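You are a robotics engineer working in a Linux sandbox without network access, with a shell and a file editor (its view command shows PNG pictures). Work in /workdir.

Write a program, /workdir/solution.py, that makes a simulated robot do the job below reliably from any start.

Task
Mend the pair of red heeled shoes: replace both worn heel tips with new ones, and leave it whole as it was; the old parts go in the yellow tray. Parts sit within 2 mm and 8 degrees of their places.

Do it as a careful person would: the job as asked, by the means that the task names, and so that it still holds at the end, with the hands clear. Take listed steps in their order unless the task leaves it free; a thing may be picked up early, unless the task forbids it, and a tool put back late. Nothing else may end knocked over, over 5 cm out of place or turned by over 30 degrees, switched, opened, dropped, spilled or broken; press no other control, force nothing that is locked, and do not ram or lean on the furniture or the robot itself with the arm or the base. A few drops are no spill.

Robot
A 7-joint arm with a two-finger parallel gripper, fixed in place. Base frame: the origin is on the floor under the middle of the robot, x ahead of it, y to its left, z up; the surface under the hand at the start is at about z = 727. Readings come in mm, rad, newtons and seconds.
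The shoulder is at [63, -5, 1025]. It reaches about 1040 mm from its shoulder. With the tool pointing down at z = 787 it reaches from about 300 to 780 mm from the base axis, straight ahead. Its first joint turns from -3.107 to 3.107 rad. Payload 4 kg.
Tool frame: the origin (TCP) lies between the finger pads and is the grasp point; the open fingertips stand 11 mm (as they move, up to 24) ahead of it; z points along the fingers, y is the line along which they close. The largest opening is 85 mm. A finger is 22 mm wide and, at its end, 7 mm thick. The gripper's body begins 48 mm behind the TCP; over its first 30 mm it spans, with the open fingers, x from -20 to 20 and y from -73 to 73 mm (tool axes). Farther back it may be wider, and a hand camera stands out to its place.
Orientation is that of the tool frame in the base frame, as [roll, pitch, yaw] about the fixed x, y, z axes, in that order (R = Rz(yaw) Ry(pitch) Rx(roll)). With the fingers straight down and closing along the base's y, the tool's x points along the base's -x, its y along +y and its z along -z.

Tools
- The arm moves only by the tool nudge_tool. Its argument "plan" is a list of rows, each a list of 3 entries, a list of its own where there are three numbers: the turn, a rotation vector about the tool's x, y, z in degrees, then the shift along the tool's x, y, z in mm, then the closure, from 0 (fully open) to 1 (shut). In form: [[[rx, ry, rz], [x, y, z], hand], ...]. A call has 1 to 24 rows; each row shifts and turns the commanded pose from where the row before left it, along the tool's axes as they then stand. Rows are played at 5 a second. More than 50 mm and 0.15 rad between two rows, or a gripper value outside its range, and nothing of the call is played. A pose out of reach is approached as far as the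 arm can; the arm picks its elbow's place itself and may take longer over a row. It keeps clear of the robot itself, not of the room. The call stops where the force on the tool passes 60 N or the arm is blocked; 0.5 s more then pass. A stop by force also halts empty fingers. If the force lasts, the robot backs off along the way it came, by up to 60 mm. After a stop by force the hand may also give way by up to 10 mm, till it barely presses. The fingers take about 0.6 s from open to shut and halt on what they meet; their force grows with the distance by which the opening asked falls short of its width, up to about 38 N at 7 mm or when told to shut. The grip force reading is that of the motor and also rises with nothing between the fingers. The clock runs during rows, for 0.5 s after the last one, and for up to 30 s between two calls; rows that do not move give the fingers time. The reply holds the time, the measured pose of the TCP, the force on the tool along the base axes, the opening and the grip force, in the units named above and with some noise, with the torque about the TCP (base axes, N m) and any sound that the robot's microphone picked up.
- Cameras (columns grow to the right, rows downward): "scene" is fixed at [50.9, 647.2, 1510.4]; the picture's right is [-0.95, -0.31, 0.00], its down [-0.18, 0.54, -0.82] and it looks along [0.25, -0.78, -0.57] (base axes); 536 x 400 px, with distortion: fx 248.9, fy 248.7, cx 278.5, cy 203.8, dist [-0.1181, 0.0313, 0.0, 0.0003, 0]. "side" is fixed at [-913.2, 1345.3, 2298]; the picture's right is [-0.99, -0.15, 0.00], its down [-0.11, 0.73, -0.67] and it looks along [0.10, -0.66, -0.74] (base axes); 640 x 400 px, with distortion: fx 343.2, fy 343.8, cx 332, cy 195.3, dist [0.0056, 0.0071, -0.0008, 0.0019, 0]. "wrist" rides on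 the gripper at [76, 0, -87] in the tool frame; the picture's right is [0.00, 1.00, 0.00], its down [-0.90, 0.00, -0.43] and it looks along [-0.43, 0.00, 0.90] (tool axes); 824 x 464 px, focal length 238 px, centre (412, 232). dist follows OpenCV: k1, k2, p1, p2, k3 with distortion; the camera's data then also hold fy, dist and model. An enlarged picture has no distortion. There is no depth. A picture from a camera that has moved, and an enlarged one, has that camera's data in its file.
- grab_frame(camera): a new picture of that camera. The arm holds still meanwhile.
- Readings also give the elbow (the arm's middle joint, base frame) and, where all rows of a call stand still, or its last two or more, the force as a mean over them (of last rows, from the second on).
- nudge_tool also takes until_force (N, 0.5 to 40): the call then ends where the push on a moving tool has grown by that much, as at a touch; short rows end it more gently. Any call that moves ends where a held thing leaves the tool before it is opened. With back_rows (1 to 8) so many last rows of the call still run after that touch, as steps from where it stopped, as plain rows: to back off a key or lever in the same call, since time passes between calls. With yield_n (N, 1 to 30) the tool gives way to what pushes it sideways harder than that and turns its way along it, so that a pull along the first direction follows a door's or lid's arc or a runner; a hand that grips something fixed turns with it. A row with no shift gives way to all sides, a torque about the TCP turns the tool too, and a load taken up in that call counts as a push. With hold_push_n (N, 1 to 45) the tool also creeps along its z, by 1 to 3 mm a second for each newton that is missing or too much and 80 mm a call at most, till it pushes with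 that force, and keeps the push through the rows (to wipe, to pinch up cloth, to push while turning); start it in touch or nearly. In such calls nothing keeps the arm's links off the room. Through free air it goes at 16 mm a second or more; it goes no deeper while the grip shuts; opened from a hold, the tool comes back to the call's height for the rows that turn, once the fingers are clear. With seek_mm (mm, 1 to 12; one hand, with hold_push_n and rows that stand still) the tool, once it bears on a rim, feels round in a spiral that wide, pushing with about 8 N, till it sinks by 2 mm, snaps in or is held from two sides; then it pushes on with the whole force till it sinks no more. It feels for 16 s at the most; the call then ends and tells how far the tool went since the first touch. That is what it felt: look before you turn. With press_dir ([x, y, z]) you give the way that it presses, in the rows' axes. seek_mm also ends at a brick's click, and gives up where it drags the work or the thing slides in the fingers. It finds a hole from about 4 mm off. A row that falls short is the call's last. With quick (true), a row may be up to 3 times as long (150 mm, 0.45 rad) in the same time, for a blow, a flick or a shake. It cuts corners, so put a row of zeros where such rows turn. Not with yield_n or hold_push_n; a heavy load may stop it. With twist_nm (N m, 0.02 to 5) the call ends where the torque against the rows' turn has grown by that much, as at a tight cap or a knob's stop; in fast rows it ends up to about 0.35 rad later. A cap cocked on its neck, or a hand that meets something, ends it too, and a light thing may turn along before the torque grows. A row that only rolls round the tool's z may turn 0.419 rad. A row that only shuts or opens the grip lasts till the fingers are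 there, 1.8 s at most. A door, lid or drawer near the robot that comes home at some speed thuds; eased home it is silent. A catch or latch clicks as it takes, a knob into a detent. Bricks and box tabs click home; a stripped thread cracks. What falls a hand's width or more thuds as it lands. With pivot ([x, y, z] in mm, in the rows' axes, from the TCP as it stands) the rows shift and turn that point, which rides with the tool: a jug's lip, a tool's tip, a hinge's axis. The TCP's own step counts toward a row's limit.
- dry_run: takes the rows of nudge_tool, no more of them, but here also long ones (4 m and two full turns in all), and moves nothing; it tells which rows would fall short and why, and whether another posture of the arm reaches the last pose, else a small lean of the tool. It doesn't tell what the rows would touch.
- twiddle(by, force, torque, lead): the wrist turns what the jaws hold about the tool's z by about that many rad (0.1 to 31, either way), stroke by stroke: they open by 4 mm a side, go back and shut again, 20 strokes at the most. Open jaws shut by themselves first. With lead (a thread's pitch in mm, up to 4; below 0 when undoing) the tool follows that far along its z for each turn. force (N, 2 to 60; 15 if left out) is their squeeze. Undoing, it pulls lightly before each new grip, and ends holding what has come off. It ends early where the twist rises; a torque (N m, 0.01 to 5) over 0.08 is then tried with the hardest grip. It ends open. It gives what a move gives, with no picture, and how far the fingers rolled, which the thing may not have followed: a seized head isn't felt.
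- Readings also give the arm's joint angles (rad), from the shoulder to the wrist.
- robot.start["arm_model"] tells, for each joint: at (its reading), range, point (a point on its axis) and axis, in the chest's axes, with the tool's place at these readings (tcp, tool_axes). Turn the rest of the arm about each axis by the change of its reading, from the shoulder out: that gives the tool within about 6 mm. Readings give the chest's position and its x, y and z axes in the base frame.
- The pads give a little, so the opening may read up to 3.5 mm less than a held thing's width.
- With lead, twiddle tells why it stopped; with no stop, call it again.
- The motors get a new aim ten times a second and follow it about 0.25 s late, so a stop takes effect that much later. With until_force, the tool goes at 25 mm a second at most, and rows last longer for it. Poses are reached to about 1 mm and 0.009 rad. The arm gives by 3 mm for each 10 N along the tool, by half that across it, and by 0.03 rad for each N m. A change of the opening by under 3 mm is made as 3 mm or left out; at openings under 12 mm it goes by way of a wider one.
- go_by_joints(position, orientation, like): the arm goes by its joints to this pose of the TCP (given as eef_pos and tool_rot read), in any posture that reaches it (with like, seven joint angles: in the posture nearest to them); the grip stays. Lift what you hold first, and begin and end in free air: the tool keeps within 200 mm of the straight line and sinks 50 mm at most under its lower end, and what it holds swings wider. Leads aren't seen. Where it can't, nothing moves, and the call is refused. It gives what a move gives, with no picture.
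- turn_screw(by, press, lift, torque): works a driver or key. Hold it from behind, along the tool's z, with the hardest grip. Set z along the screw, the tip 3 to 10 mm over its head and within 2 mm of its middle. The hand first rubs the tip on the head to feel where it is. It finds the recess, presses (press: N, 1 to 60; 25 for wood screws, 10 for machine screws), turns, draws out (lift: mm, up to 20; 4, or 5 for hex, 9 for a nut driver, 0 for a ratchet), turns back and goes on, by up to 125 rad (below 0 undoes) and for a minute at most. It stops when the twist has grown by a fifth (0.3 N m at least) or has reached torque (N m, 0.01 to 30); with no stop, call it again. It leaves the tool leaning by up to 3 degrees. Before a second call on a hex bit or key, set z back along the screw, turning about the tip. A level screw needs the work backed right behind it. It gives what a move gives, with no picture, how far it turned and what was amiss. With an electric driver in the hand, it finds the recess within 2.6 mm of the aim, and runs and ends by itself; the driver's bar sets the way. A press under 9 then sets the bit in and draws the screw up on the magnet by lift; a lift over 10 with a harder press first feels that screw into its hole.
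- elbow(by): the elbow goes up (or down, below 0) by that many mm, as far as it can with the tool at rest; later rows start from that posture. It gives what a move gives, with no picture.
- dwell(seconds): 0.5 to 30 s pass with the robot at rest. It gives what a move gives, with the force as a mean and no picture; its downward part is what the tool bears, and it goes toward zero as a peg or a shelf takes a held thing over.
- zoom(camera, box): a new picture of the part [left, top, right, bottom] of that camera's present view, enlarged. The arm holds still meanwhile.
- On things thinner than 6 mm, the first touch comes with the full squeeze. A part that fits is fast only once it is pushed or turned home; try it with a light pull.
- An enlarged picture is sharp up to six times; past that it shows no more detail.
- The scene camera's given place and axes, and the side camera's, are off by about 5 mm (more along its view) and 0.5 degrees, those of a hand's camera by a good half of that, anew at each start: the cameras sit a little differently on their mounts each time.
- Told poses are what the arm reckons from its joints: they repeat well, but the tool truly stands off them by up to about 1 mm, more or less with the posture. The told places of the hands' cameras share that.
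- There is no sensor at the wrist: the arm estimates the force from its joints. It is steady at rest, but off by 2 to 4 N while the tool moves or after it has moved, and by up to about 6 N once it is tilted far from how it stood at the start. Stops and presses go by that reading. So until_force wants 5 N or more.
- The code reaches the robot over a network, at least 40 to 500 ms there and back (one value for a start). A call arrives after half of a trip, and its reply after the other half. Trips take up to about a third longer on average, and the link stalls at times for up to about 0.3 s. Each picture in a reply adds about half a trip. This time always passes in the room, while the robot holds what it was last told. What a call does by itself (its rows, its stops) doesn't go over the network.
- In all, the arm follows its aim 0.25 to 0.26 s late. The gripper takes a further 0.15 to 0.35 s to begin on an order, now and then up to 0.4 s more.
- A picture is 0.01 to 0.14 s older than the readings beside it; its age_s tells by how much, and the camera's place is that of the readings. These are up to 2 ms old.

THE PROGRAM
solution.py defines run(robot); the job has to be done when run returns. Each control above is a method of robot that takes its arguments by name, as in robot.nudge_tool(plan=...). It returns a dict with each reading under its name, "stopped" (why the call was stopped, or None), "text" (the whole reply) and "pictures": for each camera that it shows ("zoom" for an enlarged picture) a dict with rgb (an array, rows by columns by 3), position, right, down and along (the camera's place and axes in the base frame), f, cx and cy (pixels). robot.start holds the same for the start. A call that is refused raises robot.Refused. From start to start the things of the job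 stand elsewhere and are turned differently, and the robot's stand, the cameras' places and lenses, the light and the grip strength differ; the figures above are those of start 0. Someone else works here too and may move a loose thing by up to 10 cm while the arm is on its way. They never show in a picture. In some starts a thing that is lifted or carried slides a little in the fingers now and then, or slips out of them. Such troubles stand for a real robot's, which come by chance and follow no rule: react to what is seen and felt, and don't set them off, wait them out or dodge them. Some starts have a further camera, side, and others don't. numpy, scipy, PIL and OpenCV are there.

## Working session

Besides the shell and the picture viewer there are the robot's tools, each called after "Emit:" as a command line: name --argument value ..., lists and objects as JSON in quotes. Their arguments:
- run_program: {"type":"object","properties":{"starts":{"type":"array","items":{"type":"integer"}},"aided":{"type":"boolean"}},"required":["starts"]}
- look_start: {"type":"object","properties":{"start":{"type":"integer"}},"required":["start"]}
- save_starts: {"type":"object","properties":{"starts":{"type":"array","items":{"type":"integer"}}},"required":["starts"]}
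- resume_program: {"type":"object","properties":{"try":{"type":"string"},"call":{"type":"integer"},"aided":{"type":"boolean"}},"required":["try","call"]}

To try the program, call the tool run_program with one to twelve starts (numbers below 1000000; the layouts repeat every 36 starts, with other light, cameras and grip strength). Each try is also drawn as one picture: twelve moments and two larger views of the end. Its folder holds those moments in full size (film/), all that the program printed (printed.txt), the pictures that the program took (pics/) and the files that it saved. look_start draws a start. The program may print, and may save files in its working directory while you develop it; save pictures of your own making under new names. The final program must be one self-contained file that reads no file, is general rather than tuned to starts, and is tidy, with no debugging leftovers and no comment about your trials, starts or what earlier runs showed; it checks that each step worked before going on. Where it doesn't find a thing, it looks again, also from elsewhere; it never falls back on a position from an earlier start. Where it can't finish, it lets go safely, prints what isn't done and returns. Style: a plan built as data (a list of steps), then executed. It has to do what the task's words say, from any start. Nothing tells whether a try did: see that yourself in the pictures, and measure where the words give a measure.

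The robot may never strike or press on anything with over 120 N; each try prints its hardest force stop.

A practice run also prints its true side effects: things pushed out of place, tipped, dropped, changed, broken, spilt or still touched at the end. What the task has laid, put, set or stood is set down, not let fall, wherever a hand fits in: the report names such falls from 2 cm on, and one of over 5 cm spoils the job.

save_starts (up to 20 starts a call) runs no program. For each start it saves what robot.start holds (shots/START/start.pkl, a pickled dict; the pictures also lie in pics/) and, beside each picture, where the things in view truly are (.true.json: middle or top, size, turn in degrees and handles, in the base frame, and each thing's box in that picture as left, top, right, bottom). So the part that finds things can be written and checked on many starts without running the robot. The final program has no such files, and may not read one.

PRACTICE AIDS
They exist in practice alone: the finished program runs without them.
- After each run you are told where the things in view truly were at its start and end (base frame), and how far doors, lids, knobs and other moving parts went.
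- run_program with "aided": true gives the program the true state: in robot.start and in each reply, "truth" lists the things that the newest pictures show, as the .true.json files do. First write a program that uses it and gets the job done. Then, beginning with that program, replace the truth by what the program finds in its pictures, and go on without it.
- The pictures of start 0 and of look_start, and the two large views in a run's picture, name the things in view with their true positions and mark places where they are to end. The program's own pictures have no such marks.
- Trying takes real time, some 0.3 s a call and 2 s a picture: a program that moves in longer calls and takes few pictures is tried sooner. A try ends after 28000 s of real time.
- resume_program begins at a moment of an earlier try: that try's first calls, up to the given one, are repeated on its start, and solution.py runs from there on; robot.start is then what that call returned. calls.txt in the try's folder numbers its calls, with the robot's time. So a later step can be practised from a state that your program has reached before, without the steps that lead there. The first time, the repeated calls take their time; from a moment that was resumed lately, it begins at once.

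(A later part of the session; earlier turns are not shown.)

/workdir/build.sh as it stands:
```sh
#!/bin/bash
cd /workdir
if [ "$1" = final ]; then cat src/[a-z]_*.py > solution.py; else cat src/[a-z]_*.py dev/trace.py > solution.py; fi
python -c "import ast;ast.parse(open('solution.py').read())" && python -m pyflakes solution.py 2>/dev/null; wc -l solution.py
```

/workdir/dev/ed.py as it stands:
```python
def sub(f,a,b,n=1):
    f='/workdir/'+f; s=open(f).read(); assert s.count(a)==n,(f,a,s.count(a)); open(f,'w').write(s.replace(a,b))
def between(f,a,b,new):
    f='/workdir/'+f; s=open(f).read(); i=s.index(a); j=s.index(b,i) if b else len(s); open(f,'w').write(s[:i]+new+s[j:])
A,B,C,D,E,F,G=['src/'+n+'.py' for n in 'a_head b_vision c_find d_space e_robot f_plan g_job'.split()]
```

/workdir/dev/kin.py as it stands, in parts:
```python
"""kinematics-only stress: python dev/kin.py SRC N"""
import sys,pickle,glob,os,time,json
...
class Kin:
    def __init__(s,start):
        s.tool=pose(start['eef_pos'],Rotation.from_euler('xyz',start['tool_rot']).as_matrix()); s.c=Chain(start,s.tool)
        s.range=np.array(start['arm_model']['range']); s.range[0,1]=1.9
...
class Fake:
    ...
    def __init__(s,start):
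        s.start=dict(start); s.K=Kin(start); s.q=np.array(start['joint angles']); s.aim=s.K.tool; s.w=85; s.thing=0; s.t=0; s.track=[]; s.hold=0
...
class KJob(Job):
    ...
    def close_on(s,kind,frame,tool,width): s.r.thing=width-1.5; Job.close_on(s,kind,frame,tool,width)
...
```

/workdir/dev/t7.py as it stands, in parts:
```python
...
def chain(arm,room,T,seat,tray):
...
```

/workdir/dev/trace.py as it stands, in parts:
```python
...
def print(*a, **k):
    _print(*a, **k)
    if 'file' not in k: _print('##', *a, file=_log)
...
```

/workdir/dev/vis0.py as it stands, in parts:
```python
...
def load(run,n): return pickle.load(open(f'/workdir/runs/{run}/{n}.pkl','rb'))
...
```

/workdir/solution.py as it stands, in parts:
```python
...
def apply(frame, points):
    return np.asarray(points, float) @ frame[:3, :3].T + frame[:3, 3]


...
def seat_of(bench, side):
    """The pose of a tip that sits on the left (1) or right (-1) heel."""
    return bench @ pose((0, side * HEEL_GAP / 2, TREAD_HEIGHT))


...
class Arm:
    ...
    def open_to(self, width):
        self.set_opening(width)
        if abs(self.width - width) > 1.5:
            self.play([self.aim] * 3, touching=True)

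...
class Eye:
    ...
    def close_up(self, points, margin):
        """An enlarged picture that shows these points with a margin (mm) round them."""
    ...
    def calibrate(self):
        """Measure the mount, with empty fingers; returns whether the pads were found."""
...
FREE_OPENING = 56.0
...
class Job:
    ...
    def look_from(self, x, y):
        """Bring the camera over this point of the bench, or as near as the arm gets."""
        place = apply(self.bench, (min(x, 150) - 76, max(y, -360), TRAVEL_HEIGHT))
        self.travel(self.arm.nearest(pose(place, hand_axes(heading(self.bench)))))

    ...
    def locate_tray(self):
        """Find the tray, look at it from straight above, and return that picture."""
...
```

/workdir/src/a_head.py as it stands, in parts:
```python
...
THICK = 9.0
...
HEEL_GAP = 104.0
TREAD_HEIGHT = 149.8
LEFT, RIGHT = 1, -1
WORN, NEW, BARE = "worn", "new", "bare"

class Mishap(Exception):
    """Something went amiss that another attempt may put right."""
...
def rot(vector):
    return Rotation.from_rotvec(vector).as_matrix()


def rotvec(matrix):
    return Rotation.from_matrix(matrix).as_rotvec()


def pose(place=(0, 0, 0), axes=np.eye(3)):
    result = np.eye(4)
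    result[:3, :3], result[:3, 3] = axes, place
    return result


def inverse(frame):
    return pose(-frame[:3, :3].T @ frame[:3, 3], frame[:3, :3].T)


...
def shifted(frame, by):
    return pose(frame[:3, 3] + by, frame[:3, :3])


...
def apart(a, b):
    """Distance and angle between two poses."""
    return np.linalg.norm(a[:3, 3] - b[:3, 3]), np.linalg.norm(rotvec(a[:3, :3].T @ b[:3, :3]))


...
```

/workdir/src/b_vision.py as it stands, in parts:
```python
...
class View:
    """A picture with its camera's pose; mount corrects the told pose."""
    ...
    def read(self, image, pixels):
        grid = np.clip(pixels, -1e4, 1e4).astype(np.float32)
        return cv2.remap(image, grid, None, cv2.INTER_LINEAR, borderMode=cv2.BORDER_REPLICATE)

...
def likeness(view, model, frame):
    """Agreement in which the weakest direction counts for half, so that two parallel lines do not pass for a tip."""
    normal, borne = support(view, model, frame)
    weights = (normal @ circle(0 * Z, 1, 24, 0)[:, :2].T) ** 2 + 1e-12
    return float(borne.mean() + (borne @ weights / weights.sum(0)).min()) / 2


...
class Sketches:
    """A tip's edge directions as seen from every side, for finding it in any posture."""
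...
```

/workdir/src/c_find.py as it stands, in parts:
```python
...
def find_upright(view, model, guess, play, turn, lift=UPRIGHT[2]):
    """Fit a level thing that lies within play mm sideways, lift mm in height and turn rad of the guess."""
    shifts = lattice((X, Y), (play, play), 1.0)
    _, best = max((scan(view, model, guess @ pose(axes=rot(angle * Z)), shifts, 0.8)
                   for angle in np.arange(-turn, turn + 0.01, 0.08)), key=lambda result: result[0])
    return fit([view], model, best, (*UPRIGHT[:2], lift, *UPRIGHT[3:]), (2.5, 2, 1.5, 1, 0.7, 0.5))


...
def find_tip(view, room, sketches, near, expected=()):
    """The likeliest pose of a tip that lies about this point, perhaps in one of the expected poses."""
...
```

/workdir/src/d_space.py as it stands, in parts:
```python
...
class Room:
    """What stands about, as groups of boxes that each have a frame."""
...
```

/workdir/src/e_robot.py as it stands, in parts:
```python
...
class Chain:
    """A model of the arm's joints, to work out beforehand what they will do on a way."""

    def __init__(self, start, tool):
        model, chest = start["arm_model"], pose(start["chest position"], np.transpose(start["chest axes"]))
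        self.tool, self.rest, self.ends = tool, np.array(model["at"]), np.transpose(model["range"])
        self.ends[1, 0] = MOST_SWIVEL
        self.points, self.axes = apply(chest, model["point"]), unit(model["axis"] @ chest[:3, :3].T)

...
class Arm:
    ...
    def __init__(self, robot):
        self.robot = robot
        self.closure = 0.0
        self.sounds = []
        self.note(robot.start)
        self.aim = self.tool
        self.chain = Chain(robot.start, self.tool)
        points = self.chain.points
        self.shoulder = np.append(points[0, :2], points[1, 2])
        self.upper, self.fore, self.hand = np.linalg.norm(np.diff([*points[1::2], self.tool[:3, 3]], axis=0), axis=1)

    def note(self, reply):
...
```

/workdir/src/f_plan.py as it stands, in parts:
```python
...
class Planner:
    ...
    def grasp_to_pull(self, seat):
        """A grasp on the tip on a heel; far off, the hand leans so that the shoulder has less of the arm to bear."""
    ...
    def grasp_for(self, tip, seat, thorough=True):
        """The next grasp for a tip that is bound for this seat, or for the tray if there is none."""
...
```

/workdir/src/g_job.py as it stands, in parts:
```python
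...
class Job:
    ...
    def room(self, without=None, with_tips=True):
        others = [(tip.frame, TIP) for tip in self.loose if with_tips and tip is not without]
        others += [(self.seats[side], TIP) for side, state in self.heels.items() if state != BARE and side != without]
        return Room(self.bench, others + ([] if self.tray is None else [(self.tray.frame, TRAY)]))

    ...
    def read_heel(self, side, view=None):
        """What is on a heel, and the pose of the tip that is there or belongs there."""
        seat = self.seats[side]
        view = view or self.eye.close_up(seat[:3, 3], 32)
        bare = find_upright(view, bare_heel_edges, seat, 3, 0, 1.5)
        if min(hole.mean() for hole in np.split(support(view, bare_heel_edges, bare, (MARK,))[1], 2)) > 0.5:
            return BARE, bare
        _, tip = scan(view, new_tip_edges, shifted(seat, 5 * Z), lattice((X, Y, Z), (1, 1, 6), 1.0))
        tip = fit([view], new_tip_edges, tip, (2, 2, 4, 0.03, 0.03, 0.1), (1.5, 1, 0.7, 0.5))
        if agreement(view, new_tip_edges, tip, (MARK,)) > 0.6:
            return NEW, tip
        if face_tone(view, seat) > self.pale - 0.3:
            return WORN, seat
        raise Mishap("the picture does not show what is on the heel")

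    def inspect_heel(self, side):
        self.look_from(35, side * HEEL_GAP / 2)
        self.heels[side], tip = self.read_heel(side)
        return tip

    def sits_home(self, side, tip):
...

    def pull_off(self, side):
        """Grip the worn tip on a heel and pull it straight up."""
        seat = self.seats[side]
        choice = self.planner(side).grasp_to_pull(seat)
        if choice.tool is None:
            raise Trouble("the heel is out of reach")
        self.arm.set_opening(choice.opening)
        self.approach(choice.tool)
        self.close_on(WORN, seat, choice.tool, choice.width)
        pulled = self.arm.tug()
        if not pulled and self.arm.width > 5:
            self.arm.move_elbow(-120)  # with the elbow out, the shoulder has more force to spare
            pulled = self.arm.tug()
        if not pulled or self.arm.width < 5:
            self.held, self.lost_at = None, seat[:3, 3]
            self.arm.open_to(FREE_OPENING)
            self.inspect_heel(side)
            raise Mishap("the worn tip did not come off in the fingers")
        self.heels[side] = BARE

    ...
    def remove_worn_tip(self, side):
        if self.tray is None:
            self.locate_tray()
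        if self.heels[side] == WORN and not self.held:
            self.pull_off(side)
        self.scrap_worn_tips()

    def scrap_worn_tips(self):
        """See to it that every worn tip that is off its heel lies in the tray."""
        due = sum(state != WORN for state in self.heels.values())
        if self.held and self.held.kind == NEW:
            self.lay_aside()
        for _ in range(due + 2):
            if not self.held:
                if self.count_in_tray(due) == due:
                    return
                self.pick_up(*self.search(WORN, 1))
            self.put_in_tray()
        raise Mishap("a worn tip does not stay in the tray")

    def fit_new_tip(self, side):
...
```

View /workdir/v/m166.png

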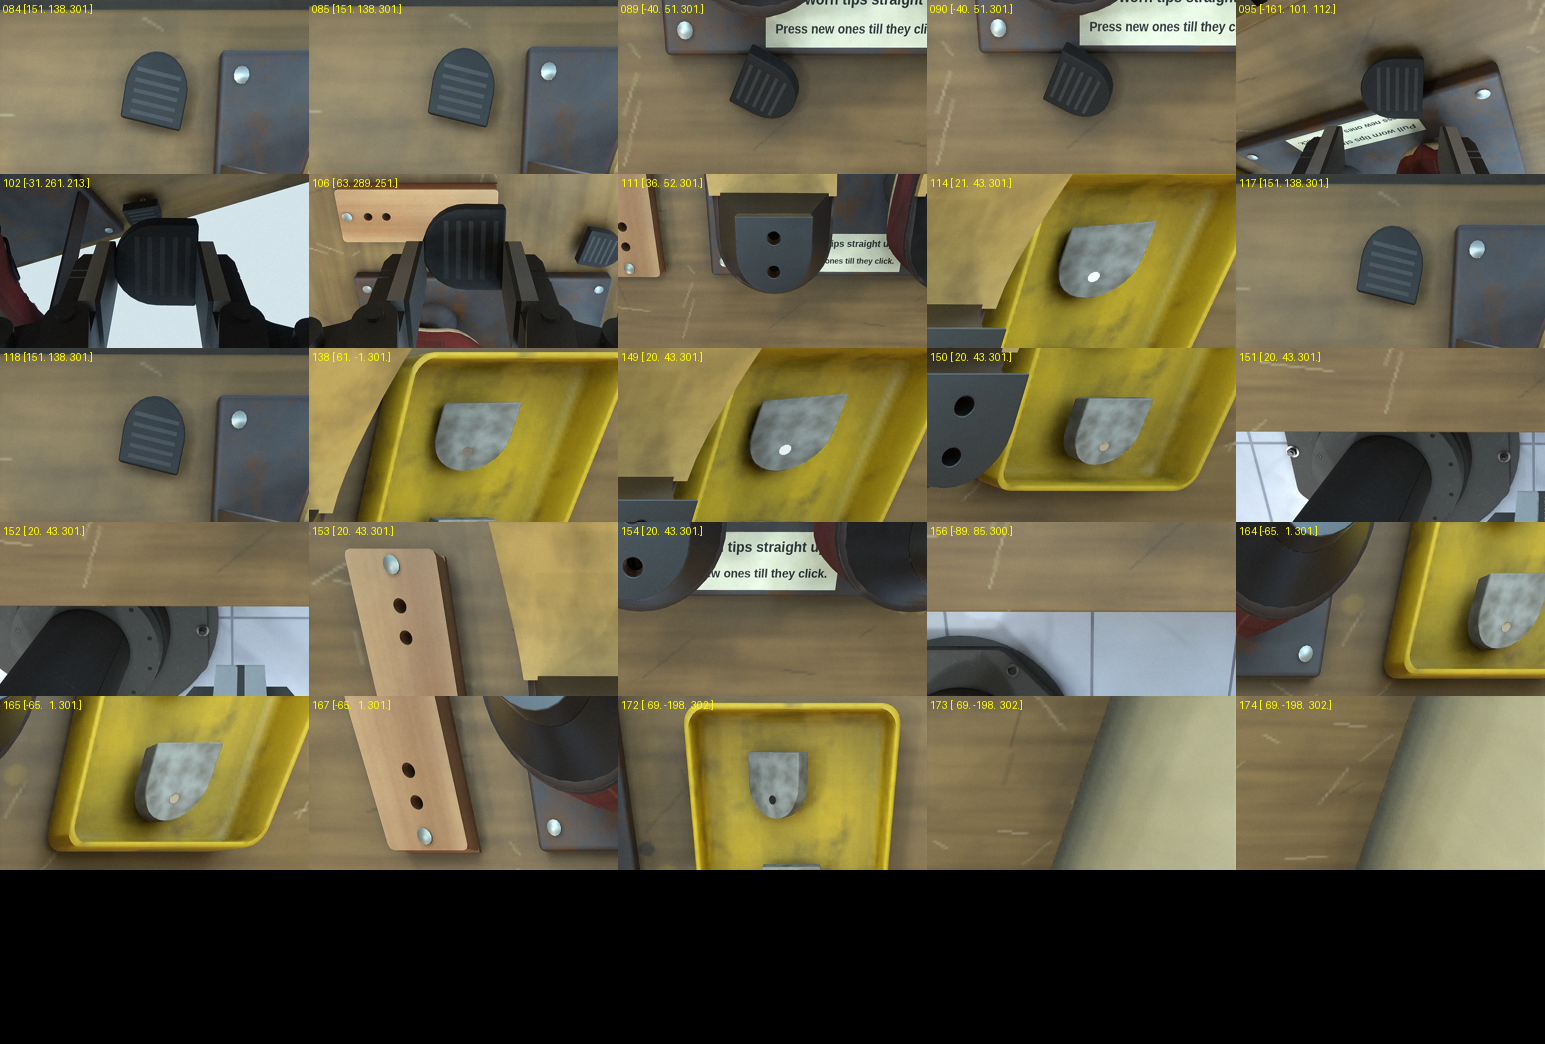

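```bash
cd /workdir/dev && python - <<'EOF'
from ed import *
sub(A,'''WORN, NEW, BARE = "worn", "new", "bare"''','''WORN, NEW = "worn", "new"  # kinds of tip, and states of a heel that has one on
BARE, ASKEW = "bare", "askew"  # a heel with no tip, and one on which a new tip lies loose''')
sub(G,'''            return WORN, seat
        raise Mishap''','''            return WORN, seat
        tip = find_tip(view, self.room(with_tips=False), self.sketches[NEW], seat[:3, 3] + 3 * Z)
        if likeness(view, new_tip_edges, tip) > 0.6 and apart(tip, shifted(seat, -THICK * Z))[1] > 0.1:
            return ASKEW, tip
        raise Mishap''')
sub(G,'''    def pull_off(self, side):
        """Grip the worn tip on a heel and pull it straight up."""
        seat = self.seats[side]
        choice = self.planner(side).grasp_to_pull(seat)
''','''    def pull_off(self, side, kind, frame):
        """Grip the tip that sits or lies on a heel and pull it straight up."""
        seat, planner = self.seats[side], self.planner(side)
        choice = planner.grasp_to_pull(frame) if kind == WORN else planner.grasp_for(frame, seat)
''')
sub(G,"self.close_on(WORN, seat, choice.tool, choice.width)","self.close_on(kind, frame, choice.tool, choice.width)")
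sub(G,'Mishap("the worn tip did not come off in the fingers")','Mishap(f"the {kind} tip did not come off in the fingers")')
sub(G,'''        if self.heels[side] == WORN and not self.held:
            self.pull_off(side)
''','''        if self.heels[side] == BARE and not self.held:  # a tip that slipped may have fallen back on
            self.inspect_heel(side)
        if self.heels[side] == WORN and not self.held:
            self.pull_off(side, WORN, self.seats[side])
''')
sub(G,'''        if not self.held:
            self.inspect_heel(side)
        if self.heels[side] == WORN:
            self.remove_worn_tip(side)
''','''        if not self.held:
            tip = self.inspect_heel(side)
            if self.heels[side] == ASKEW:
                self.pull_off(side, NEW, tip)
        if self.heels[side] == WORN:
            self.remove_worn_tip(side)
''')
sub(E,'''    def __init__(self, start, tool):
        model, chest = start["arm_model"], pose(start["chest position"], np.transpose(start["chest axes"]))
        self.tool, self.rest, self.ends = tool, np.array(model["at"]), np.transpose(model["range"])
''','''    def __init__(self, start):
        model, chest = start["arm_model"], pose(start["chest position"], np.transpose(start["chest axes"]))
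        self.tool = chest @ pose(model["tcp"], rot(rotvec(np.transpose(model["tool_axes"]))))
        self.rest, self.ends = np.array(model["at"]), np.transpose(model["range"])
''')
sub(E,'''        self.chain = Chain(robot.start, self.tool)
        points = self.chain.points
        self.shoulder = np.append(points[0, :2], points[1, 2])
        self.upper, self.fore, self.hand = np.linalg.norm(np.diff([*points[1::2], self.tool[:3, 3]], axis=0), axis=1)
''','''        self.chain = Chain(robot.start)
        points = np.vstack([self.chain.points, self.chain.tool[:3, 3]])
        self.shoulder = np.append(points[0, :2], points[1, 2])
        self.upper, self.fore, self.hand = np.linalg.norm(np.diff(points[1::2], axis=0), axis=1)
''')
sub('dev/kin.py','Chain(start,s.tool)','Chain(start)')
EOF
cd /workdir; cat > dev/t71.py <<'EOF'
import sys,glob,json,pickle
from PIL import Image
exec(compile(''.join(open(f).read() for f in sorted(glob.glob('/workdir/src/[a-z]_*.py'))),'all','exec'))
np.set_printoptions(precision=2, suppress=True, linewidth=200)
worst=[]
for n in range(36):
    st=pickle.load(open(f'/workdir/shots/{n}/start.pkl','rb'))
    worst.append(apart(Chain(st).tool,pose(st['eef_pos'],Rotation.from_euler('xyz',st['tool_rot']).as_matrix())))
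print(np.max(worst,0))
def V(n):
    f=f'/workdir/runs/071_start168/pics/{n:03d}_zoom.'; j=json.load(open(f+'json')); j['rgb']=np.array(Image.open(f+'png').convert('RGB')); return View(j)
seat=pose((535,271,879.5),rot(np.radians(6.7)*Z))
bare=find_upright(V(79),bare_heel_edges,seat,6,0.08,8); print(bare[:3,3])
bench=bare@pose((0,-52,-TREAD_HEIGHT)); sk=Sketches(new_tip_edges)
for n in(79,106,112,508):
    v=V(n); t=find_tip(v,Room(bench),sk,bare[:3,3]+3*Z); T=inverse(bare)@t
    print(n,T[:3,3],Rotation.from_matrix(T[:3,:3]).as_euler('xyz',degrees=True),likeness(v,new_tip_edges,t))
EOF
python dev/t71.py
```

```text
[0.5 0. ]
[529.35 268.06 879.57]
79 [  0.29  -0.07 -17.32] [179.94   0.14   0.54] 0.7332794927396973
106 [-6.14  0.03  9.75] [  0.88 -19.11  -0.78] 0.8769132648639044
112 [-6.14  0.01  9.77] [  0.39 -19.1   -0.54] 0.8686886932285369
508 [-6.13 -0.03 10.09] [  1.1  -19.25  -0.68] 0.8769518632680513
```

```bash
cd /workdir/dev && python - <<'EOF'
from ed import *
sub(G,"apart(tip, shifted(seat, -THICK * Z))[1] > 0.1:","apply(tip, Sketches.MIDDLE)[2] > seat[2, 3] - THICK:")
EOF
cd ..; ./build.sh; cat >> solution.py <<'EOF'

def _setup(job):
    job.arm.open_to(FREE_OPENING)
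    job.eye.calibrate()
    bench = pose((541, 219, 729.7), rot(np.radians(6.7) * Z))
    job.bench = bench; _job[0] = job
    job.seats = {s: seat_of(bench, s) for s in (1, -1)}
    job.heels = {1: BARE, -1: BARE}; job.pale = 4.9
    job.look_from(35, -52)
    bare = find_upright(job.eye.close_up(job.seats[-1][:3, 3], 32), bare_heel_edges, job.seats[-1], 5, 0, 1.5)
    job.bench = shifted(bench, bare[:3, 3] - job.seats[-1][:3, 3])
    job.seats = {s: seat_of(job.bench, s) for s in (1, -1)}
    job.locate_tray()
PLAN = [("setup", _setup, ())] + PLAN[5:]
EOF
```

```text
2082 solution.py
```

Emit:
resume_program --try "071_start168" --call 96

```text
start 168: the program ran to its end; ended at 663 s after 370 calls; force stops 0; side effects: none; picture: runs/072_start168/film.png
truly, at the start (base frame, mm): black heel tip middle [471.0, 459.0, 745.0], turned -158.0 degrees; black heel tip middle [537.0, 518.0, 745.0], turned 96.0 degrees; worn heel tip middle [547.0, 167.0, 875.0], turned 7.0 degrees; worn heel tip middle [535.0, 271.0, 875.0], turned 7.0 degrees; scrap top [587.0, 23.0, 739.0], turned -83.0 degrees; yellow tray middle [587.0, 23.0, 749.0], turned -83.0 degrees
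truly, at the end (base frame, mm): black heel tip middle [535.0, 271.0, 875.0], turned 7.0 degrees; black heel tip middle [548.0, 167.0, 875.0], turned 7.0 degrees; worn heel tip middle [615.0, 24.0, 749.0], turned 7.0 degrees; worn heel tip middle [554.0, 17.0, 749.0], turned 7.0 degrees; scrap top [587.0, 23.0, 739.0], turned -83.0 degrees; yellow tray middle [587.0, 23.0, 749.0], turned -83.0 degrees; blue centre cleat middle [449.0, 527.0, 754.0], turned -83.0 degrees; short orange stud middle [443.0, 573.0, 755.0], turned -83.0 degrees
Trying again: the new tip does not sit on the heel.
Trying again: the new tip does not sit on the heel.
Trying again: the new tip does not sit on the heel.
Trying again: the new tip does not sit on the heel.
Trying again: the new tip does not sit on the heel.
Trying again: the new tip does not sit on the heel.
Trying again: the new tip does not sit on the heel.
Trying again: the new tip does not sit on the heel.
Trying again: the new tip does not sit on the heel.
Trying again: the new tip does not sit on the heel.
Trying again: the new tip does not sit on the heel.
Trying again: the new tip does not sit on the heel.
Trying again: the new tip does not sit on the heel.
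Trying again: the new tip does not sit on the heel.
Trying again: the new tip does not sit on the heel.
Trying again: the new tip does not sit on the heel.
Not done: fit a new tip on the right heel (the new tip does not sit on the heel).
Not done: see that the right heel still has its new tip (the new tip does not sit on the heel).
```

```bash
cd /workdir && W=190 ./lg 072_start168 tray | head -60
```

```text
 6 146.9 tray <[ 22. -200. 0.] [0. 0. 0.]> 1.0 0.6476727
 6 146.9 fit_new_tip 1
 8 150.1 find_tip <[ -5.3 51.7 161.3] [ 0. -19. -1.]> agree 0.91 tone 4.01
 8 150.1 read_heel 1 -> (askew, <[ -5.3 51.7 161.3] [ 0. -19. -1.]>)
 8 150.1 pull_off 1 new <[ -5.3 51.7 161.3] [ 0. -19. -1.]>
 8 150.1 grasp_for 0.22 46.00 <[ -5.7 51.6 177.9] [-180. -14. -1.]> [ 5. -0. 15.8] lean 5 yaw -0 0.0s
 8 150.1 approach <[ -5.7 51.6 177.9] [-180. -14. -1.]>
 13 158.8 held [-3.7 -0.3 16. ] [ 0. -5. 0.] w 34.1
 14 160.4 TUG True peak 0.6 dist 540 [0.49, 0.54, -0.14, 1.64, 0.26, 0.77, -0.67]
 14 160.4 insert 1
 15 160.4 find_held moved (3.58, 0.04) agree 0.91
 15 160.4 held [-1.8 -0.1 12.9] [ 1.4 -6.7 -0.3] w 34.1
 17 172.2 SEEK ['mean force: [-0.88, -0.64, 10.6]', 'the tool went since the first touch: [4.3, 0.8, -11.7]', 'heard: snap', 'stopped in row 3: it sank and bears again, or is held from 
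 21 177.7 read_heel 1 -> (new, <[ 0.9 52.2 152. ] [ 0. 0. -0.]>)
 21 177.7 press_home 1
 22 180.1 approach <[ 0. 52. 174.] [180. 0. 0.]>
 25 185.9 ! stopped in row 10: the force on the tool changed by as much as was asked; the commanded po [] F [-1.2 -0.1 1.5] w 0.0 <[ -0.2 52.3 176.7] [180. -0. 0.]> aim z 33.50 
 39 204.6 read_heel 1 -> (new, <[ 0.9 52.1 151.8] [ 0. 1. -0.]>)
 39 204.6 fit_new_tip -1
 41 206.7 read_heel -1 -> (bare, <[ 0.1 -51.7 151. ] [0. 0. 0.]>)
 41 206.7 search new 1
 44 209.5 find_tip <[ 30.8 298.6 22.1] [ 0. 2. 90.]> agree 0.92 tone 3.98
 46 212.3 find_tip <[ 30.9 298.1 22.6] [-0. 0. 90.]> agree 0.96 tone 3.97
 46 212.3 grasp_for 2.89 46.00 <[ 21. 298.1 37.9] [-180. 25. 180.]> [ 0. 9.9 15.3] lean 25 yaw 90 0.0s
 46 212.3 approach <[ 21. 298.1 37.9] [-180. 25. 180.]>
 50 222.6 find_tip <[ 31.7 297.9 22.7] [-0. 0. 90.]> agree 0.89 tone 4.08
 53 228.1 held [-2.5 -0.5 18.7] [ 19.8 -19.5 -88.4] w 32.3
 53 228.1 way_inland 4 [ 21.5 298.3 50.6] [ 21.5 298.3 50.6] [ 60. 215. 50.6]
 55 230.1 find_held moved (1.01, 0.00) agree 0.84
 55 230.1 held [-2.3 0.1 17.9] [ 19.5 -19.6 -88.4] w 32.3
 55 230.1 insert -1
 55 230.1 low_turn 13 [ 59.9 214. 91. ] [ 59.9 214. 91. ] [ 59.9 214. 91. ]
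 57 234.2 find_held moved (0.16, 0.00) agree 0.83
 57 234.2 held [-2.4 0.1 18.1] [ 19.6 -19.5 -88.4] w 32.3
 59 247.3 SEEK ['mean force: [1.03, -0.33, 10.03]', 'the tool went since the first touch: [0.2, 1.5, -8.6]', 'heard: snap', 'stopped in row 3: it sank and bears again, or is held from t
 63 255.3 read_heel -1 -> (new, <[ 0.6 -51.2 152.6] [-0. 0. -0.]>)
 63 255.3 press_home -1
 64 257.5 approach <[ 0. -52. 174.] [180. 0. 0.]>
 67 263.3 ! stopped in row 10: the force on the tool changed by as much as was asked; the commanded po [] F [-0.6 0.9 1.8] w 0.0 <[ 0.3 -51.8 177.5] [180. -0. 0.]> aim z 32.46 
 81 281.6 read_heel -1 -> (new, <[ 0.9 -51.9 152. ] [0. 0. 0.]>)
## Trying again: the new tip does not sit on the heel.
 81 281.6 fit_new_tip -1
 82 281.6 read_heel -1 -> (new, <[ 0.8 -51.8 151.9] [-0. 1. 0.]>)
 83 281.6 read_heel -1 -> (new, <[ 1.1 -51.8 152.1] [-0. 0. 0.]>)
 83 281.6 press_home -1
 83 281.6 approach <[ 0. -52. 174.] [180. 0. 0.]>
 86 288.6 ! stopped in row 10: the force on the tool changed by as much as was asked; the commanded po [] F [-0.9 -0.8 0.8] w 0.0 <[ -0.4 -51.7 176.7] [180. -0. 0.]> aim z 33.22 
100 307.0 read_heel -1 -> (new, <[ 1. -51.9 152.2] [ 0. 0. -0.]>)
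## Trying again: the new tip does not sit on the heel.
100 307.0 fit_new_tip -1
101 307.0 read_heel -1 -> (new, <[ 0.9 -51.9 152.2] [ 0. 0. -0.]>)
102 307.0 read_heel -1 -> (new, <[ 0.9 -51.9 152.4] [0. 0. 0.]>)
102 307.0 press_home -1
102 307.0 approach <[ 0. -52. 174.] [180. 0. 0.]>
105 314.1 ! stopped in row 10: the force on the tool changed by as much as was asked; the commanded po [] F [-0.9 -0.5 1.9] w 0.0 <[ 0.2 -51.9 176.8] [180. 0. 0.]> aim z 33.44 
118 331.4 read_heel -1 -> (new, <[ 0.9 -52. 152.3] [0. 1. 0.]>)
## Trying again: the new tip does not sit on the heel.
118 331.4 fit_new_tip -1
119 331.4 read_heel -1 -> (new, <[ 0.8 -52. 152.5] [ 0. 0. -0.]>)
120 331.4 read_heel -1 -> (new, <[ 0.9 -52. 152.4] [ 0. 0. -0.]>)
```

```bash
cd /workdir && ./build.sh && for d in runs/0[3-6]*_start*; do if grep -q "slipped out" $d/printed.txt 2>/dev/null && [ -f $d/log.txt ]; then echo "== ${d#runs/} $(grep -c 'Not done' $d/printed.txt)"; grep -B3 "slipped out" $d/log.txt | grep "! " | sed 's/  */ /g; s/stopped in row/row/; s/: .*\[\(.heard[^]]*\)\]/ \1/; s/F \[[^]]*\]//' | cut -c1-150; fi; done; ls -d runs/0[3-6]*_start* | wc -l
```

```text
2082 solution.py
== 035_start50 0
 75 93.8 ! row 6: the held thing left the tool; the commanded pose is now the measured one []  w 0.0 <[ -0.3 242.4 139.1] [-180. 0. -78.]> aim z -67.0
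== 036_start67 3
1077 1205.2 ! row 4: the held thing left the tool; the commanded pose is now the measured one []  w 0.0 <[-56. 305.6 124.1] [179. 13. 90.]> aim z -83.
1179 1321.8 ! row 7: the held thing left the tool; the commanded pose is now the measured one []  w 0.0 <[-35.1 196.6 68.2] [168. 17. 85.]> aim z 0.94
== 040_start73 1
 74 103.6 ! row 5 'heard: thud'  w 0.0 <[-51.6 78.4 214.8] [175. 6. 146.]> aim z 0.22 
== 040_start81 1
 72 109.6 ! row 14 'heard: thud, thud'  w 0.3 <[-53. 80.8 214.3] [173. -4. 96.]> aim z 0.48 
== 040_start82 1
 94 144.4 ! row 6: the held thing left the tool; the commanded pose is now the measured one []  w 0.0 <[-66.6 -19.6 72.3] [175. 14. 171.]> aim z -37.4
== 046_start82 1
120 198.2 ! row 11 'heard: thud'  w 0.0 <[ 60. 214.8 216. ] [180. 0. -90.]> aim z -142.76 
== 048_start87 1
102 137.4 ! row 12 'heard: thud'  w 0.0 <[ -1. -48.3 184.1] [-180. 10. 90.]> aim z -91.68 
120 181.7 ! row 4: the held thing left the tool; the commanded pose is now the measured one []  w 22.7 <[-40. 257.1 62.7] [180. -47. -61.]> aim z -0.4
121 182.1 ! row 1: the held thing left the tool; the commanded pose is now the measured one []  w 0.0 <[-40. 257.2 62.7] [180. -47. -61.]> aim z 0.00 
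195 300.6 ! row 7 'heard: thud'  w 0.0 <[ 51.7 177.3 215.7] [-180. 0. -1.]> aim z -167.84 
== 048_start90 0
 83 114.0 ! row 5: the held thing left the tool; the commanded pose is now the measured one []  w 0.0 <[ 57.2 206.4 214.7] [-179. -1. 0.]> aim z -122.
== 049_start61 2
 54 87.2 ! row 12: the held thing left the tool; the commanded pose is now the measured on []  w 0.0 <[ 37.6 -318.7 95.9] [ 180. 15. -154.]> aim z -31
186 314.9 ! row 9: the held thing left the tool; the commanded pose is now the measured one []  w 0.0 <[ 29.8 243.9 63.9] [-178. -32. 84.]> aim z -1.3
206 365.5 ! row 16 'heard: thud'  w 0.0 <[ 58.1 -312.5 113.6] [179. -49. -85.]> aim z -54.92 
242 429.3 ! row 13: the held thing left the tool; the commanded pose is now the measured on []  w 0.0 <[ 30.8 -319.4 104.8] [-180. -16. -62.]> aim z -
287 499.5 ! row 7: the held thing left the tool; the commanded pose is now the measured one []  w 0.0 <[ 46.7 -319.3 57.1] [-180. -10. 65.]> aim z -16
== 049_start81 3
 41 63.7 ! row 13: the held thing left the tool; the commanded pose is now the measured on []  w 0.0 <[ 42.6 214. 84.4] [180. -15. 151.]> aim z -23.58
== 049_start87 3
 50 69.7 ! row 13: the held thing left the tool; the commanded pose is now the measured on []  w 0.0 <[ 40.5 215.2 79. ] [-180. -13. -93.]> aim z -26.
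116 175.2 ! row 6: the held thing left the tool; the commanded pose is now the measured one []  w 0.0 <[ 47. 215.8 103.5] [179. 13. -93.]> aim z -16.3
132 196.8 ! row 7: the held thing left the tool; the commanded pose is now the measured one []  w 0.0 <[ 58.5 215.5 61.8] [180. -20. -34.]> aim z -35.
150 237.9 ! row 16 'heard: thud'  w 13.1 <[ 62.2 215.7 177.2] [-173. -29. -50.]> aim z 0.08 
256 416.9 ! row 6: the held thing left the tool; the commanded pose is now the measured one []  w 0.0 <[ 29. 246. 64.6] [-178. 9. -33.]> aim z -1.88 
== 049_start90 0
166 294.7 ! row 8: the held thing left the tool; the commanded pose is now the measured one []  w 1.7 <[-35.9 250.1 64.8] [179. 11. 146.]> aim z -1.14
== 053_start114 0
 99 168.7 ! row 3: the held thing left the tool; the commanded pose is now the measured one []  w 0.0 <[ 59.4 214.5 161.3] [-180. 0. 180.]> aim z -69.
== 056_start137 0
 78 110.1 ! row 1: the held thing left the tool; the commanded pose is now the measured one []  w 0.0 <[ 60. 215.3 48.7] [180. 0. -58.]> aim z 0.14 
== 063_start143 0
125 198.5 ! row 5: the held thing left the tool; the commanded pose is now the measured one []  w 0.0 <[-67.5 33. 41.6] [174. 16. 153.]> aim z -13.08 
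== 063_start150 0
151 292.0 ! row 3: the held thing left the tool; the commanded pose is now the measured one []  w 0.0 <[-72.3 223.6 61.3] [-177. 50. -125.]> aim z -0.
== 066_start165 0
 81 141.0 ! row 5: the held thing left the tool; the commanded pose is now the measured one []  w 0.0 <[ 59.7 215.7 190.7] [-180. -0. -90.]> aim z -14
158
```

```bash
cd /workdir/dev && python - <<'EOF'
from ed import *
sub(G,'''        self.look_from(35, side * HEEL_GAP / 2)
        self.heels[side], tip = self.read_heel(side)
        return tip
''','''        """Look what is on a heel, from further places if need be; returns the pose of its tip."""
        for x, y in ((35, 0), (10, 0), (35, 45), (35, -45)):
            self.look_from(x, y + side * HEEL_GAP / 2)
            with contextlib.suppress(Mishap):
                self.heels[side], tip = self.read_heel(side)
                return tip
        raise Mishap("no picture shows what is on the heel")
''')
EOF
cd /workdir; ./build.sh; awk 'length>120' src/*; timeout 560 python dev/kin.py src 0:400 | tail -8 | cut -c1-250
```

```text
2086 solution.py
seed 34 hist 1 ev [] ey -384.0 ez 388.0 lean 20 bend 0.43 end 1.22 lim 0 short 0 elbows 0 jumps 1 clear 0 t 40 hold 13 cpu 1
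seed 50 hist 1 ev [] ey 38.0 ez 267.0 lean 55 bend -2.04 end -1.46 lim 13 short 0 elbows 2 jumps 3 clear 0 t 62 hold 22 cpu 1
seed 128 hist ['[ 0. -1. 0.]>[ 0. -1. 0.]@[-62. 80.]/-104'] ev ['T:the fingers have no ro'] ey -52.0 ez 694.0 lean 0 bend 0.96 end 0.96 lim 0 short 0 elbows 0 jumps 0 clear 0 t 2 hold 0 cpu 5
seed 225 hist ['[-1. 0. 0.]>[-1. 0. 0.]@[ 190. -236.]/-97'] ev ['T:the fingers have no ro'] ey -148.0 ez 533.0 lean 0 bend 1.19 end 1.54 lim 0 short 0 elbows 0 jumps 0 clear 0 t 4 hold 0 cpu 3
seed 380 hist 1 ev [] ey -206.0 ez 383.0 lean 59 bend -0.72 end 1.39 lim 0 short 0 elbows 1 jumps 0 clear -1.0 t 38 hold 16 cpu 1
n 400 fail 0 wall 0 mirrored 25 1 lim 11 jumps 0.04 elbows 0.74 t 48.73 hold 17.05 cpu 1.70
```

Emit:
run_program --starts '[178,179,180,181,182,183,184,185,186,187,188,189]'

```text
start 178: the program ran to its end; ended at 175 s after 123 calls; force stops 0; side effects: none; picture: runs/073_start178/film.png
truly, at the start (base frame, mm): black heel tip middle [625.0, 386.0, 732.0], turned -61.0 degrees; black heel tip middle [543.0, 176.0, 732.0], turned -138.0 degrees; worn heel tip middle [622.0, 46.0, 862.0], turned 4.0 degrees; worn heel tip middle [615.0, 150.0, 862.0], turned 4.0 degrees; scrap top [656.0, -100.0, 726.0], turned -86.0 degrees
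truly, at the end (base frame, mm): black heel tip middle [623.0, 46.0, 862.0], turned 4.0 degrees; black heel tip middle [615.0, 150.0, 862.0], turned 4.0 degrees; worn heel tip middle [689.0, -98.0, 736.0], turned 4.0 degrees; worn heel tip middle [624.0, -102.0, 736.0], turned 4.0 degrees; scrap top [656.0, -100.0, 726.0], turned -86.0 degrees; yellow tray middle [656.0, -100.0, 736.0], turned -86.0 degrees; blue centre cleat middle [540.0, 410.0, 740.0], turned -86.0 degrees; short orange stud middle [536.0, 456.0, 742.0], turned -86.0 degrees
Both heels have new tips, and the worn ones are in the yellow tray.

start 179: the program ran to its end; ended at 330 s after 180 calls; force stops 0; side effects: none; picture: runs/073_start179/film.png
truly, at the start (base frame, mm): black heel tip middle [579.0, 106.0, 732.0], turned -22.0 degrees; black heel tip middle [681.0, 393.0, 733.0], turned 121.0 degrees; worn heel tip middle [637.0, 118.0, 863.0], turned 4.0 degrees; worn heel tip middle [631.0, 222.0, 863.0], turned 4.0 degrees; scrap top [669.0, -28.0, 727.0], turned -86.0 degrees; blue centre cleat middle [558.0, 483.0, 742.0], turned -86.0 degrees
truly, at the end (base frame, mm): black heel tip middle [638.0, 118.0, 863.0], turned 4.0 degrees; black heel tip middle [631.0, 222.0, 863.0], turned 4.0 degrees; worn heel tip middle [699.0, -28.0, 737.0], turned 4.0 degrees; worn heel tip middle [637.0, -30.0, 737.0], turned 4.0 degrees; scrap top [669.0, -28.0, 727.0], turned -86.0 degrees; yellow tray middle [669.0, -28.0, 737.0], turned -86.0 degrees; blue centre cleat middle [558.0, 483.0, 742.0], turned -86.0 degrees; short orange stud middle [555.0, 529.0, 743.0], turned -86.0 degrees
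Trying again: the tip met something on the way down.
Trying again: the tip met something on the way down.
Both heels have new tips, and the worn ones are in the yellow tray.

start 180: the program ran to its end; ended at 204 s after 130 calls; force stops 0; side effects: none; picture: runs/073_start180/film.png
truly, at the start (base frame, mm): black heel tip middle [481.0, 397.0, 737.0], turned -137.0 degrees; black heel tip middle [561.0, 347.0, 736.0], turned -11.0 degrees; worn heel tip middle [490.0, 86.0, 867.0], turned 3.0 degrees; worn heel tip middle [485.0, 190.0, 867.0], turned 3.0 degrees; scrap top [520.0, -60.0, 731.0], turned -87.0 degrees; yellow tray middle [520.0, -60.0, 741.0], turned -87.0 degrees
truly, at the end (base frame, mm): black heel tip middle [485.0, 190.0, 867.0], turned 3.0 degrees; black heel tip middle [490.0, 86.0, 867.0], turned 3.0 degrees; worn heel tip middle [550.0, -60.0, 741.0], turned 3.0 degrees; worn heel tip middle [491.0, -62.0, 741.0], turned 3.0 degrees; scrap top [520.0, -60.0, 731.0], turned -87.0 degrees; yellow tray middle [520.0, -60.0, 741.0], turned -87.0 degrees; blue centre cleat middle [416.0, 452.0, 745.0], turned -87.0 degrees; short orange stud middle [414.0, 498.0, 747.0], turned -87.0 degrees
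Both heels have new tips, and the worn ones are in the yellow tray.

start 181: the program ran to its end; ended at 512 s after 499 calls; force stops 0; side effects: ht worn1 on the floor; picture: runs/073_start181/film.png
truly, at the start (base frame, mm): black heel tip middle [630.0, 77.0, 733.0], turned 178.0 degrees; black heel tip middle [541.0, 39.0, 733.0], turned 76.0 degrees; worn heel tip middle [599.0, -112.0, 863.0], turned -2.0 degrees; worn heel tip middle [602.0, -8.0, 863.0], turned -2.0 degrees; scrap top [616.0, -261.0, 727.0], turned -92.0 degrees
truly, at the end (base frame, mm): black heel tip middle [599.0, -112.0, 863.0], turned -2.0 degrees; black heel tip middle [603.0, -8.0, 863.0], turned -2.0 degrees; worn heel tip middle [586.0, -261.0, 738.0], turned -2.0 degrees; worn heel tip middle [-38.0, -295.0, 10.0], turned -87.0 degrees; scrap top [616.0, -261.0, 727.0], turned -92.0 degrees; yellow tray middle [616.0, -261.0, 737.0], turned -92.0 degrees; blue centre cleat middle [556.0, 258.0, 742.0], turned -92.0 degrees; short orange stud middle [558.0, 304.0, 743.0], turned -92.0 degrees
Trying again: the worn tip did not come off in the fingers.
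Not done: move the left worn tip to the tray (no loose worn tip is in sight).
Not done: move the right worn tip to the tray (no loose worn tip is in sight).
Not done: see that the worn tips are still in the tray (no loose worn tip is in sight).

start 182: the program ran to its end; ended at 191 s after 126 calls; force stops 0; side effects: none; picture: runs/073_start182/film.png
truly, at the start (base frame, mm): black heel tip middle [480.0, 88.0, 737.0], turned 178.0 degrees; black heel tip middle [573.0, 280.0, 737.0], turned 69.0 degrees; worn heel tip middle [633.0, 56.0, 867.0], turned 49.0 degrees; worn heel tip middle [555.0, 125.0, 867.0], turned 49.0 degrees; scrap top [759.0, -25.0, 731.0], turned -41.0 degrees
truly, at the end (base frame, mm): black heel tip middle [555.0, 126.0, 867.0], turned 49.0 degrees; black heel tip middle [633.0, 57.0, 866.0], turned 49.0 degrees; worn heel tip middle [777.0, -3.0, 740.0], turned -41.0 degrees; worn heel tip middle [737.0, -52.0, 741.0], turned 48.0 degrees; scrap top [759.0, -25.0, 731.0], turned -41.0 degrees; yellow tray middle [759.0, -25.0, 741.0], turned -41.0 degrees; blue centre cleat middle [319.0, 259.0, 745.0], turned -41.0 degrees; short orange stud middle [285.0, 289.0, 747.0], turned -41.0 degrees
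Both heels have new tips, and the worn ones are in the yellow tray.

start 183: the program ran to its end; ended at 182 s after 117 calls; force stops 0; side effects: none; picture: runs/073_start183/film.png
truly, at the start (base frame, mm): black heel tip middle [564.0, 191.0, 749.0], turned -35.0 degrees; black heel tip middle [488.0, -31.0, 749.0], turned 34.0 degrees; worn heel tip middle [551.0, -122.0, 878.0], turned -6.0 degrees; worn heel tip middle [561.0, -19.0, 878.0], turned -6.0 degrees; scrap top [559.0, -272.0, 743.0], turned -96.0 degrees; blue centre cleat middle [531.0, 250.0, 757.0], turned -96.0 degrees; short orange stud middle [536.0, 296.0, 759.0], turned -96.0 degrees; short orange stud middle [540.0, 342.0, 759.0], turned -96.0 degrees; short orange stud middle [544.0, 388.0, 759.0], turned -96.0 degrees; short orange stud middle [549.0, 434.0, 759.0], turned -96.0 degrees
truly, at the end (base frame, mm): black heel tip middle [561.0, -19.0, 878.0], turned -6.0 degrees; black heel tip middle [552.0, -122.0, 879.0], turned -5.0 degrees; worn heel tip middle [592.0, -273.0, 753.0], turned -6.0 degrees; worn heel tip middle [530.0, -268.0, 753.0], turned -6.0 degrees; scrap top [559.0, -272.0, 743.0], turned -96.0 degrees; yellow tray middle [559.0, -272.0, 753.0], turned -96.0 degrees; blue centre cleat middle [531.0, 250.0, 757.0], turned -96.0 degrees; short orange stud middle [536.0, 296.0, 759.0], turned -96.0 degrees
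Both heels have new tips, and the worn ones are in the yellow tray.

start 184: the program ran to its end; ended at 175 s after 119 calls; force stops 0; side effects: none; picture: runs/073_start184/film.png
truly, at the start (base frame, mm): black heel tip middle [521.0, 230.0, 747.0], turned -102.0 degrees; black heel tip middle [683.0, 213.0, 747.0], turned 51.0 degrees; worn heel tip middle [538.0, -80.0, 877.0], turned -3.0 degrees; worn heel tip middle [544.0, 24.0, 877.0], turned -3.0 degrees; scrap top [553.0, -229.0, 741.0], turned -93.0 degrees; yellow tray middle [553.0, -229.0, 751.0], turned -93.0 degrees
truly, at the end (base frame, mm): black heel tip middle [539.0, -80.0, 877.0], turned -3.0 degrees; black heel tip middle [544.0, 24.0, 877.0], turned -3.0 degrees; worn heel tip middle [581.0, -230.0, 751.0], turned -3.0 degrees; worn heel tip middle [523.0, -227.0, 751.0], turned -3.0 degrees; scrap top [553.0, -229.0, 741.0], turned -93.0 degrees; yellow tray middle [553.0, -229.0, 751.0], turned -93.0 degrees; blue centre cleat middle [503.0, 291.0, 756.0], turned -93.0 degrees; short orange stud middle [505.0, 337.0, 757.0], turned -93.0 degrees
Both heels have new tips, and the worn ones are in the yellow tray.

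start 185: the program ran to its end; ended at 177 s after 120 calls; force stops 0; side effects: none; picture: runs/073_start185/film.png
truly, at the start (base frame, mm): black heel tip middle [495.0, -114.0, 733.0], turned 5.0 degrees; black heel tip middle [462.0, -173.0, 733.0], turned 109.0 degrees; worn heel tip middle [422.0, -299.0, 862.0], turned -47.0 degrees; worn heel tip middle [498.0, -227.0, 862.0], turned -47.0 degrees; scrap top [330.0, -416.0, 726.0], turned -137.0 degrees
truly, at the end (base frame, mm): black heel tip middle [498.0, -227.0, 862.0], turned -47.0 degrees; black heel tip middle [423.0, -299.0, 863.0], turned -47.0 degrees; worn heel tip middle [348.0, -435.0, 737.0], turned -47.0 degrees; worn heel tip middle [308.0, -392.0, 737.0], turned -47.0 degrees; scrap top [330.0, -417.0, 726.0], turned -137.0 degrees; yellow tray middle [330.0, -417.0, 736.0], turned -137.0 degrees; blue centre cleat middle [653.0, -5.0, 741.0], turned -137.0 degrees; short orange stud middle [686.0, 27.0, 742.0], turned -137.0 degrees
Both heels have new tips, and the worn ones are in the yellow tray.

start 186: the program ran to its end; ended at 203 s after 124 calls; force stops 0; side effects: none; picture: runs/073_start186/film.png
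truly, at the start (base frame, mm): black heel tip middle [569.0, -138.0, 735.0], turned -128.0 degrees; black heel tip middle [627.0, 99.0, 735.0], turned -24.0 degrees; worn heel tip middle [668.0, -126.0, 865.0], turned 39.0 degrees; worn heel tip middle [602.0, -45.0, 865.0], turned 39.0 degrees; scrap top [778.0, -227.0, 729.0], turned -51.0 degrees; short orange stud middle [305.0, 233.0, 745.0], turned -51.0 degrees; short orange stud middle [334.0, 197.0, 745.0], turned -51.0 degrees; short orange stud middle [276.0, 269.0, 745.0], turned -51.0 degrees; short orange stud middle [363.0, 161.0, 745.0], turned -51.0 degrees; blue centre cleat middle [392.0, 126.0, 744.0], turned -51.0 degrees
truly, at the end (base frame, mm): black heel tip middle [602.0, -45.0, 865.0], turned 39.0 degrees; black heel tip middle [668.0, -126.0, 865.0], turned 39.0 degrees; worn heel tip middle [797.0, -206.0, 738.0], turned 37.0 degrees; worn heel tip middle [752.0, -248.0, 738.0], turned -51.0 degrees; scrap top [778.0, -227.0, 729.0], turned -51.0 degrees; yellow tray middle [778.0, -227.0, 739.0], turned -51.0 degrees; blue centre cleat middle [392.0, 126.0, 744.0], turned -51.0 degrees; short orange stud middle [363.0, 161.0, 745.0], turned -51.0 degrees
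Both heels have new tips, and the worn ones are in the yellow tray.

start 187: the program ran to its end; ended at 265 s after 153 calls; force stops 0; side effects: none; picture: runs/073_start187/film.png
truly, at the start (base frame, mm): black heel tip middle [558.0, 312.0, 750.0], turned -23.0 degrees; black heel tip middle [635.0, 374.0, 750.0], turned -176.0 degrees; worn heel tip middle [573.0, 30.0, 879.0], turned 5.0 degrees; worn heel tip middle [564.0, 133.0, 879.0], turned 5.0 degrees; scrap top [608.0, -116.0, 743.0], turned -85.0 degrees; yellow tray middle [608.0, -116.0, 753.0], turned -85.0 degrees
truly, at the end (base frame, mm): black heel tip middle [573.0, 30.0, 879.0], turned 5.0 degrees; black heel tip middle [564.0, 133.0, 879.0], turned 5.0 degrees; worn heel tip middle [637.0, -113.0, 754.0], turned 5.0 degrees; worn heel tip middle [579.0, -119.0, 754.0], turned 6.0 degrees; scrap top [608.0, -116.0, 743.0], turned -85.0 degrees; yellow tray middle [608.0, -116.0, 753.0], turned -85.0 degrees; blue centre cleat middle [485.0, 392.0, 758.0], turned -85.0 degrees; short orange stud middle [481.0, 438.0, 759.0], turned -85.0 degrees
Trying again: the tip is no longer where it lay.
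Both heels have new tips, and the worn ones are in the yellow tray.

start 188: the program ran to its end; ended at 231 s after 135 calls; force stops 0; side effects: none; picture: runs/073_start188/film.png
truly, at the start (base frame, mm): black heel tip middle [392.0, 434.0, 732.0], turned -72.0 degrees; black heel tip middle [275.0, 533.0, 732.0], turned -100.0 degrees; worn heel tip middle [488.0, 288.0, 862.0], turned 45.0 degrees; worn heel tip middle [415.0, 362.0, 862.0], turned 45.0 degrees; scrap top [607.0, 198.0, 726.0], turned -45.0 degrees; yellow tray middle [607.0, 198.0, 736.0], turned -45.0 degrees
truly, at the end (base frame, mm): black heel tip middle [488.0, 288.0, 862.0], turned 45.0 degrees; black heel tip middle [415.0, 362.0, 862.0], turned 45.0 degrees; worn heel tip middle [625.0, 215.0, 736.0], turned 44.0 degrees; worn heel tip middle [580.0, 172.0, 736.0], turned 44.0 degrees; scrap top [607.0, 198.0, 726.0], turned -45.0 degrees; yellow tray middle [607.0, 198.0, 736.0], turned -45.0 degrees; blue centre cleat middle [189.0, 512.0, 740.0], turned -45.0 degrees; short orange stud middle [157.0, 544.0, 742.0], turned -45.0 degrees
Both heels have new tips, and the worn ones are in the yellow tray.

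start 189: the program ran to its end; ended at 188 s after 123 calls; force stops 0; side effects: none; picture: runs/073_start189/film.png
truly, at the start (base frame, mm): black heel tip middle [206.0, 376.0, 733.0], turned -26.0 degrees; black heel tip middle [159.0, 600.0, 733.0], turned 111.0 degrees; worn heel tip middle [357.0, 352.0, 862.0], turned 51.0 degrees; worn heel tip middle [277.0, 418.0, 862.0], turned 51.0 degrees; scrap top [485.0, 276.0, 726.0], turned -39.0 degrees; yellow tray middle [485.0, 276.0, 736.0], turned -39.0 degrees
truly, at the end (base frame, mm): black heel tip middle [357.0, 353.0, 862.0], turned 51.0 degrees; black heel tip middle [277.0, 419.0, 862.0], turned 51.0 degrees; worn heel tip middle [501.0, 295.0, 737.0], turned 50.0 degrees; worn heel tip middle [463.0, 248.0, 737.0], turned 51.0 degrees; scrap top [485.0, 276.0, 726.0], turned -39.0 degrees; yellow tray middle [485.0, 276.0, 736.0], turned -39.0 degrees; blue centre cleat middle [37.0, 544.0, 741.0], turned -39.0 degrees; short orange stud middle [1.0, 573.0, 742.0], turned -39.0 degrees
Both heels have new tips, and the worn ones are in the yellow tray.
```

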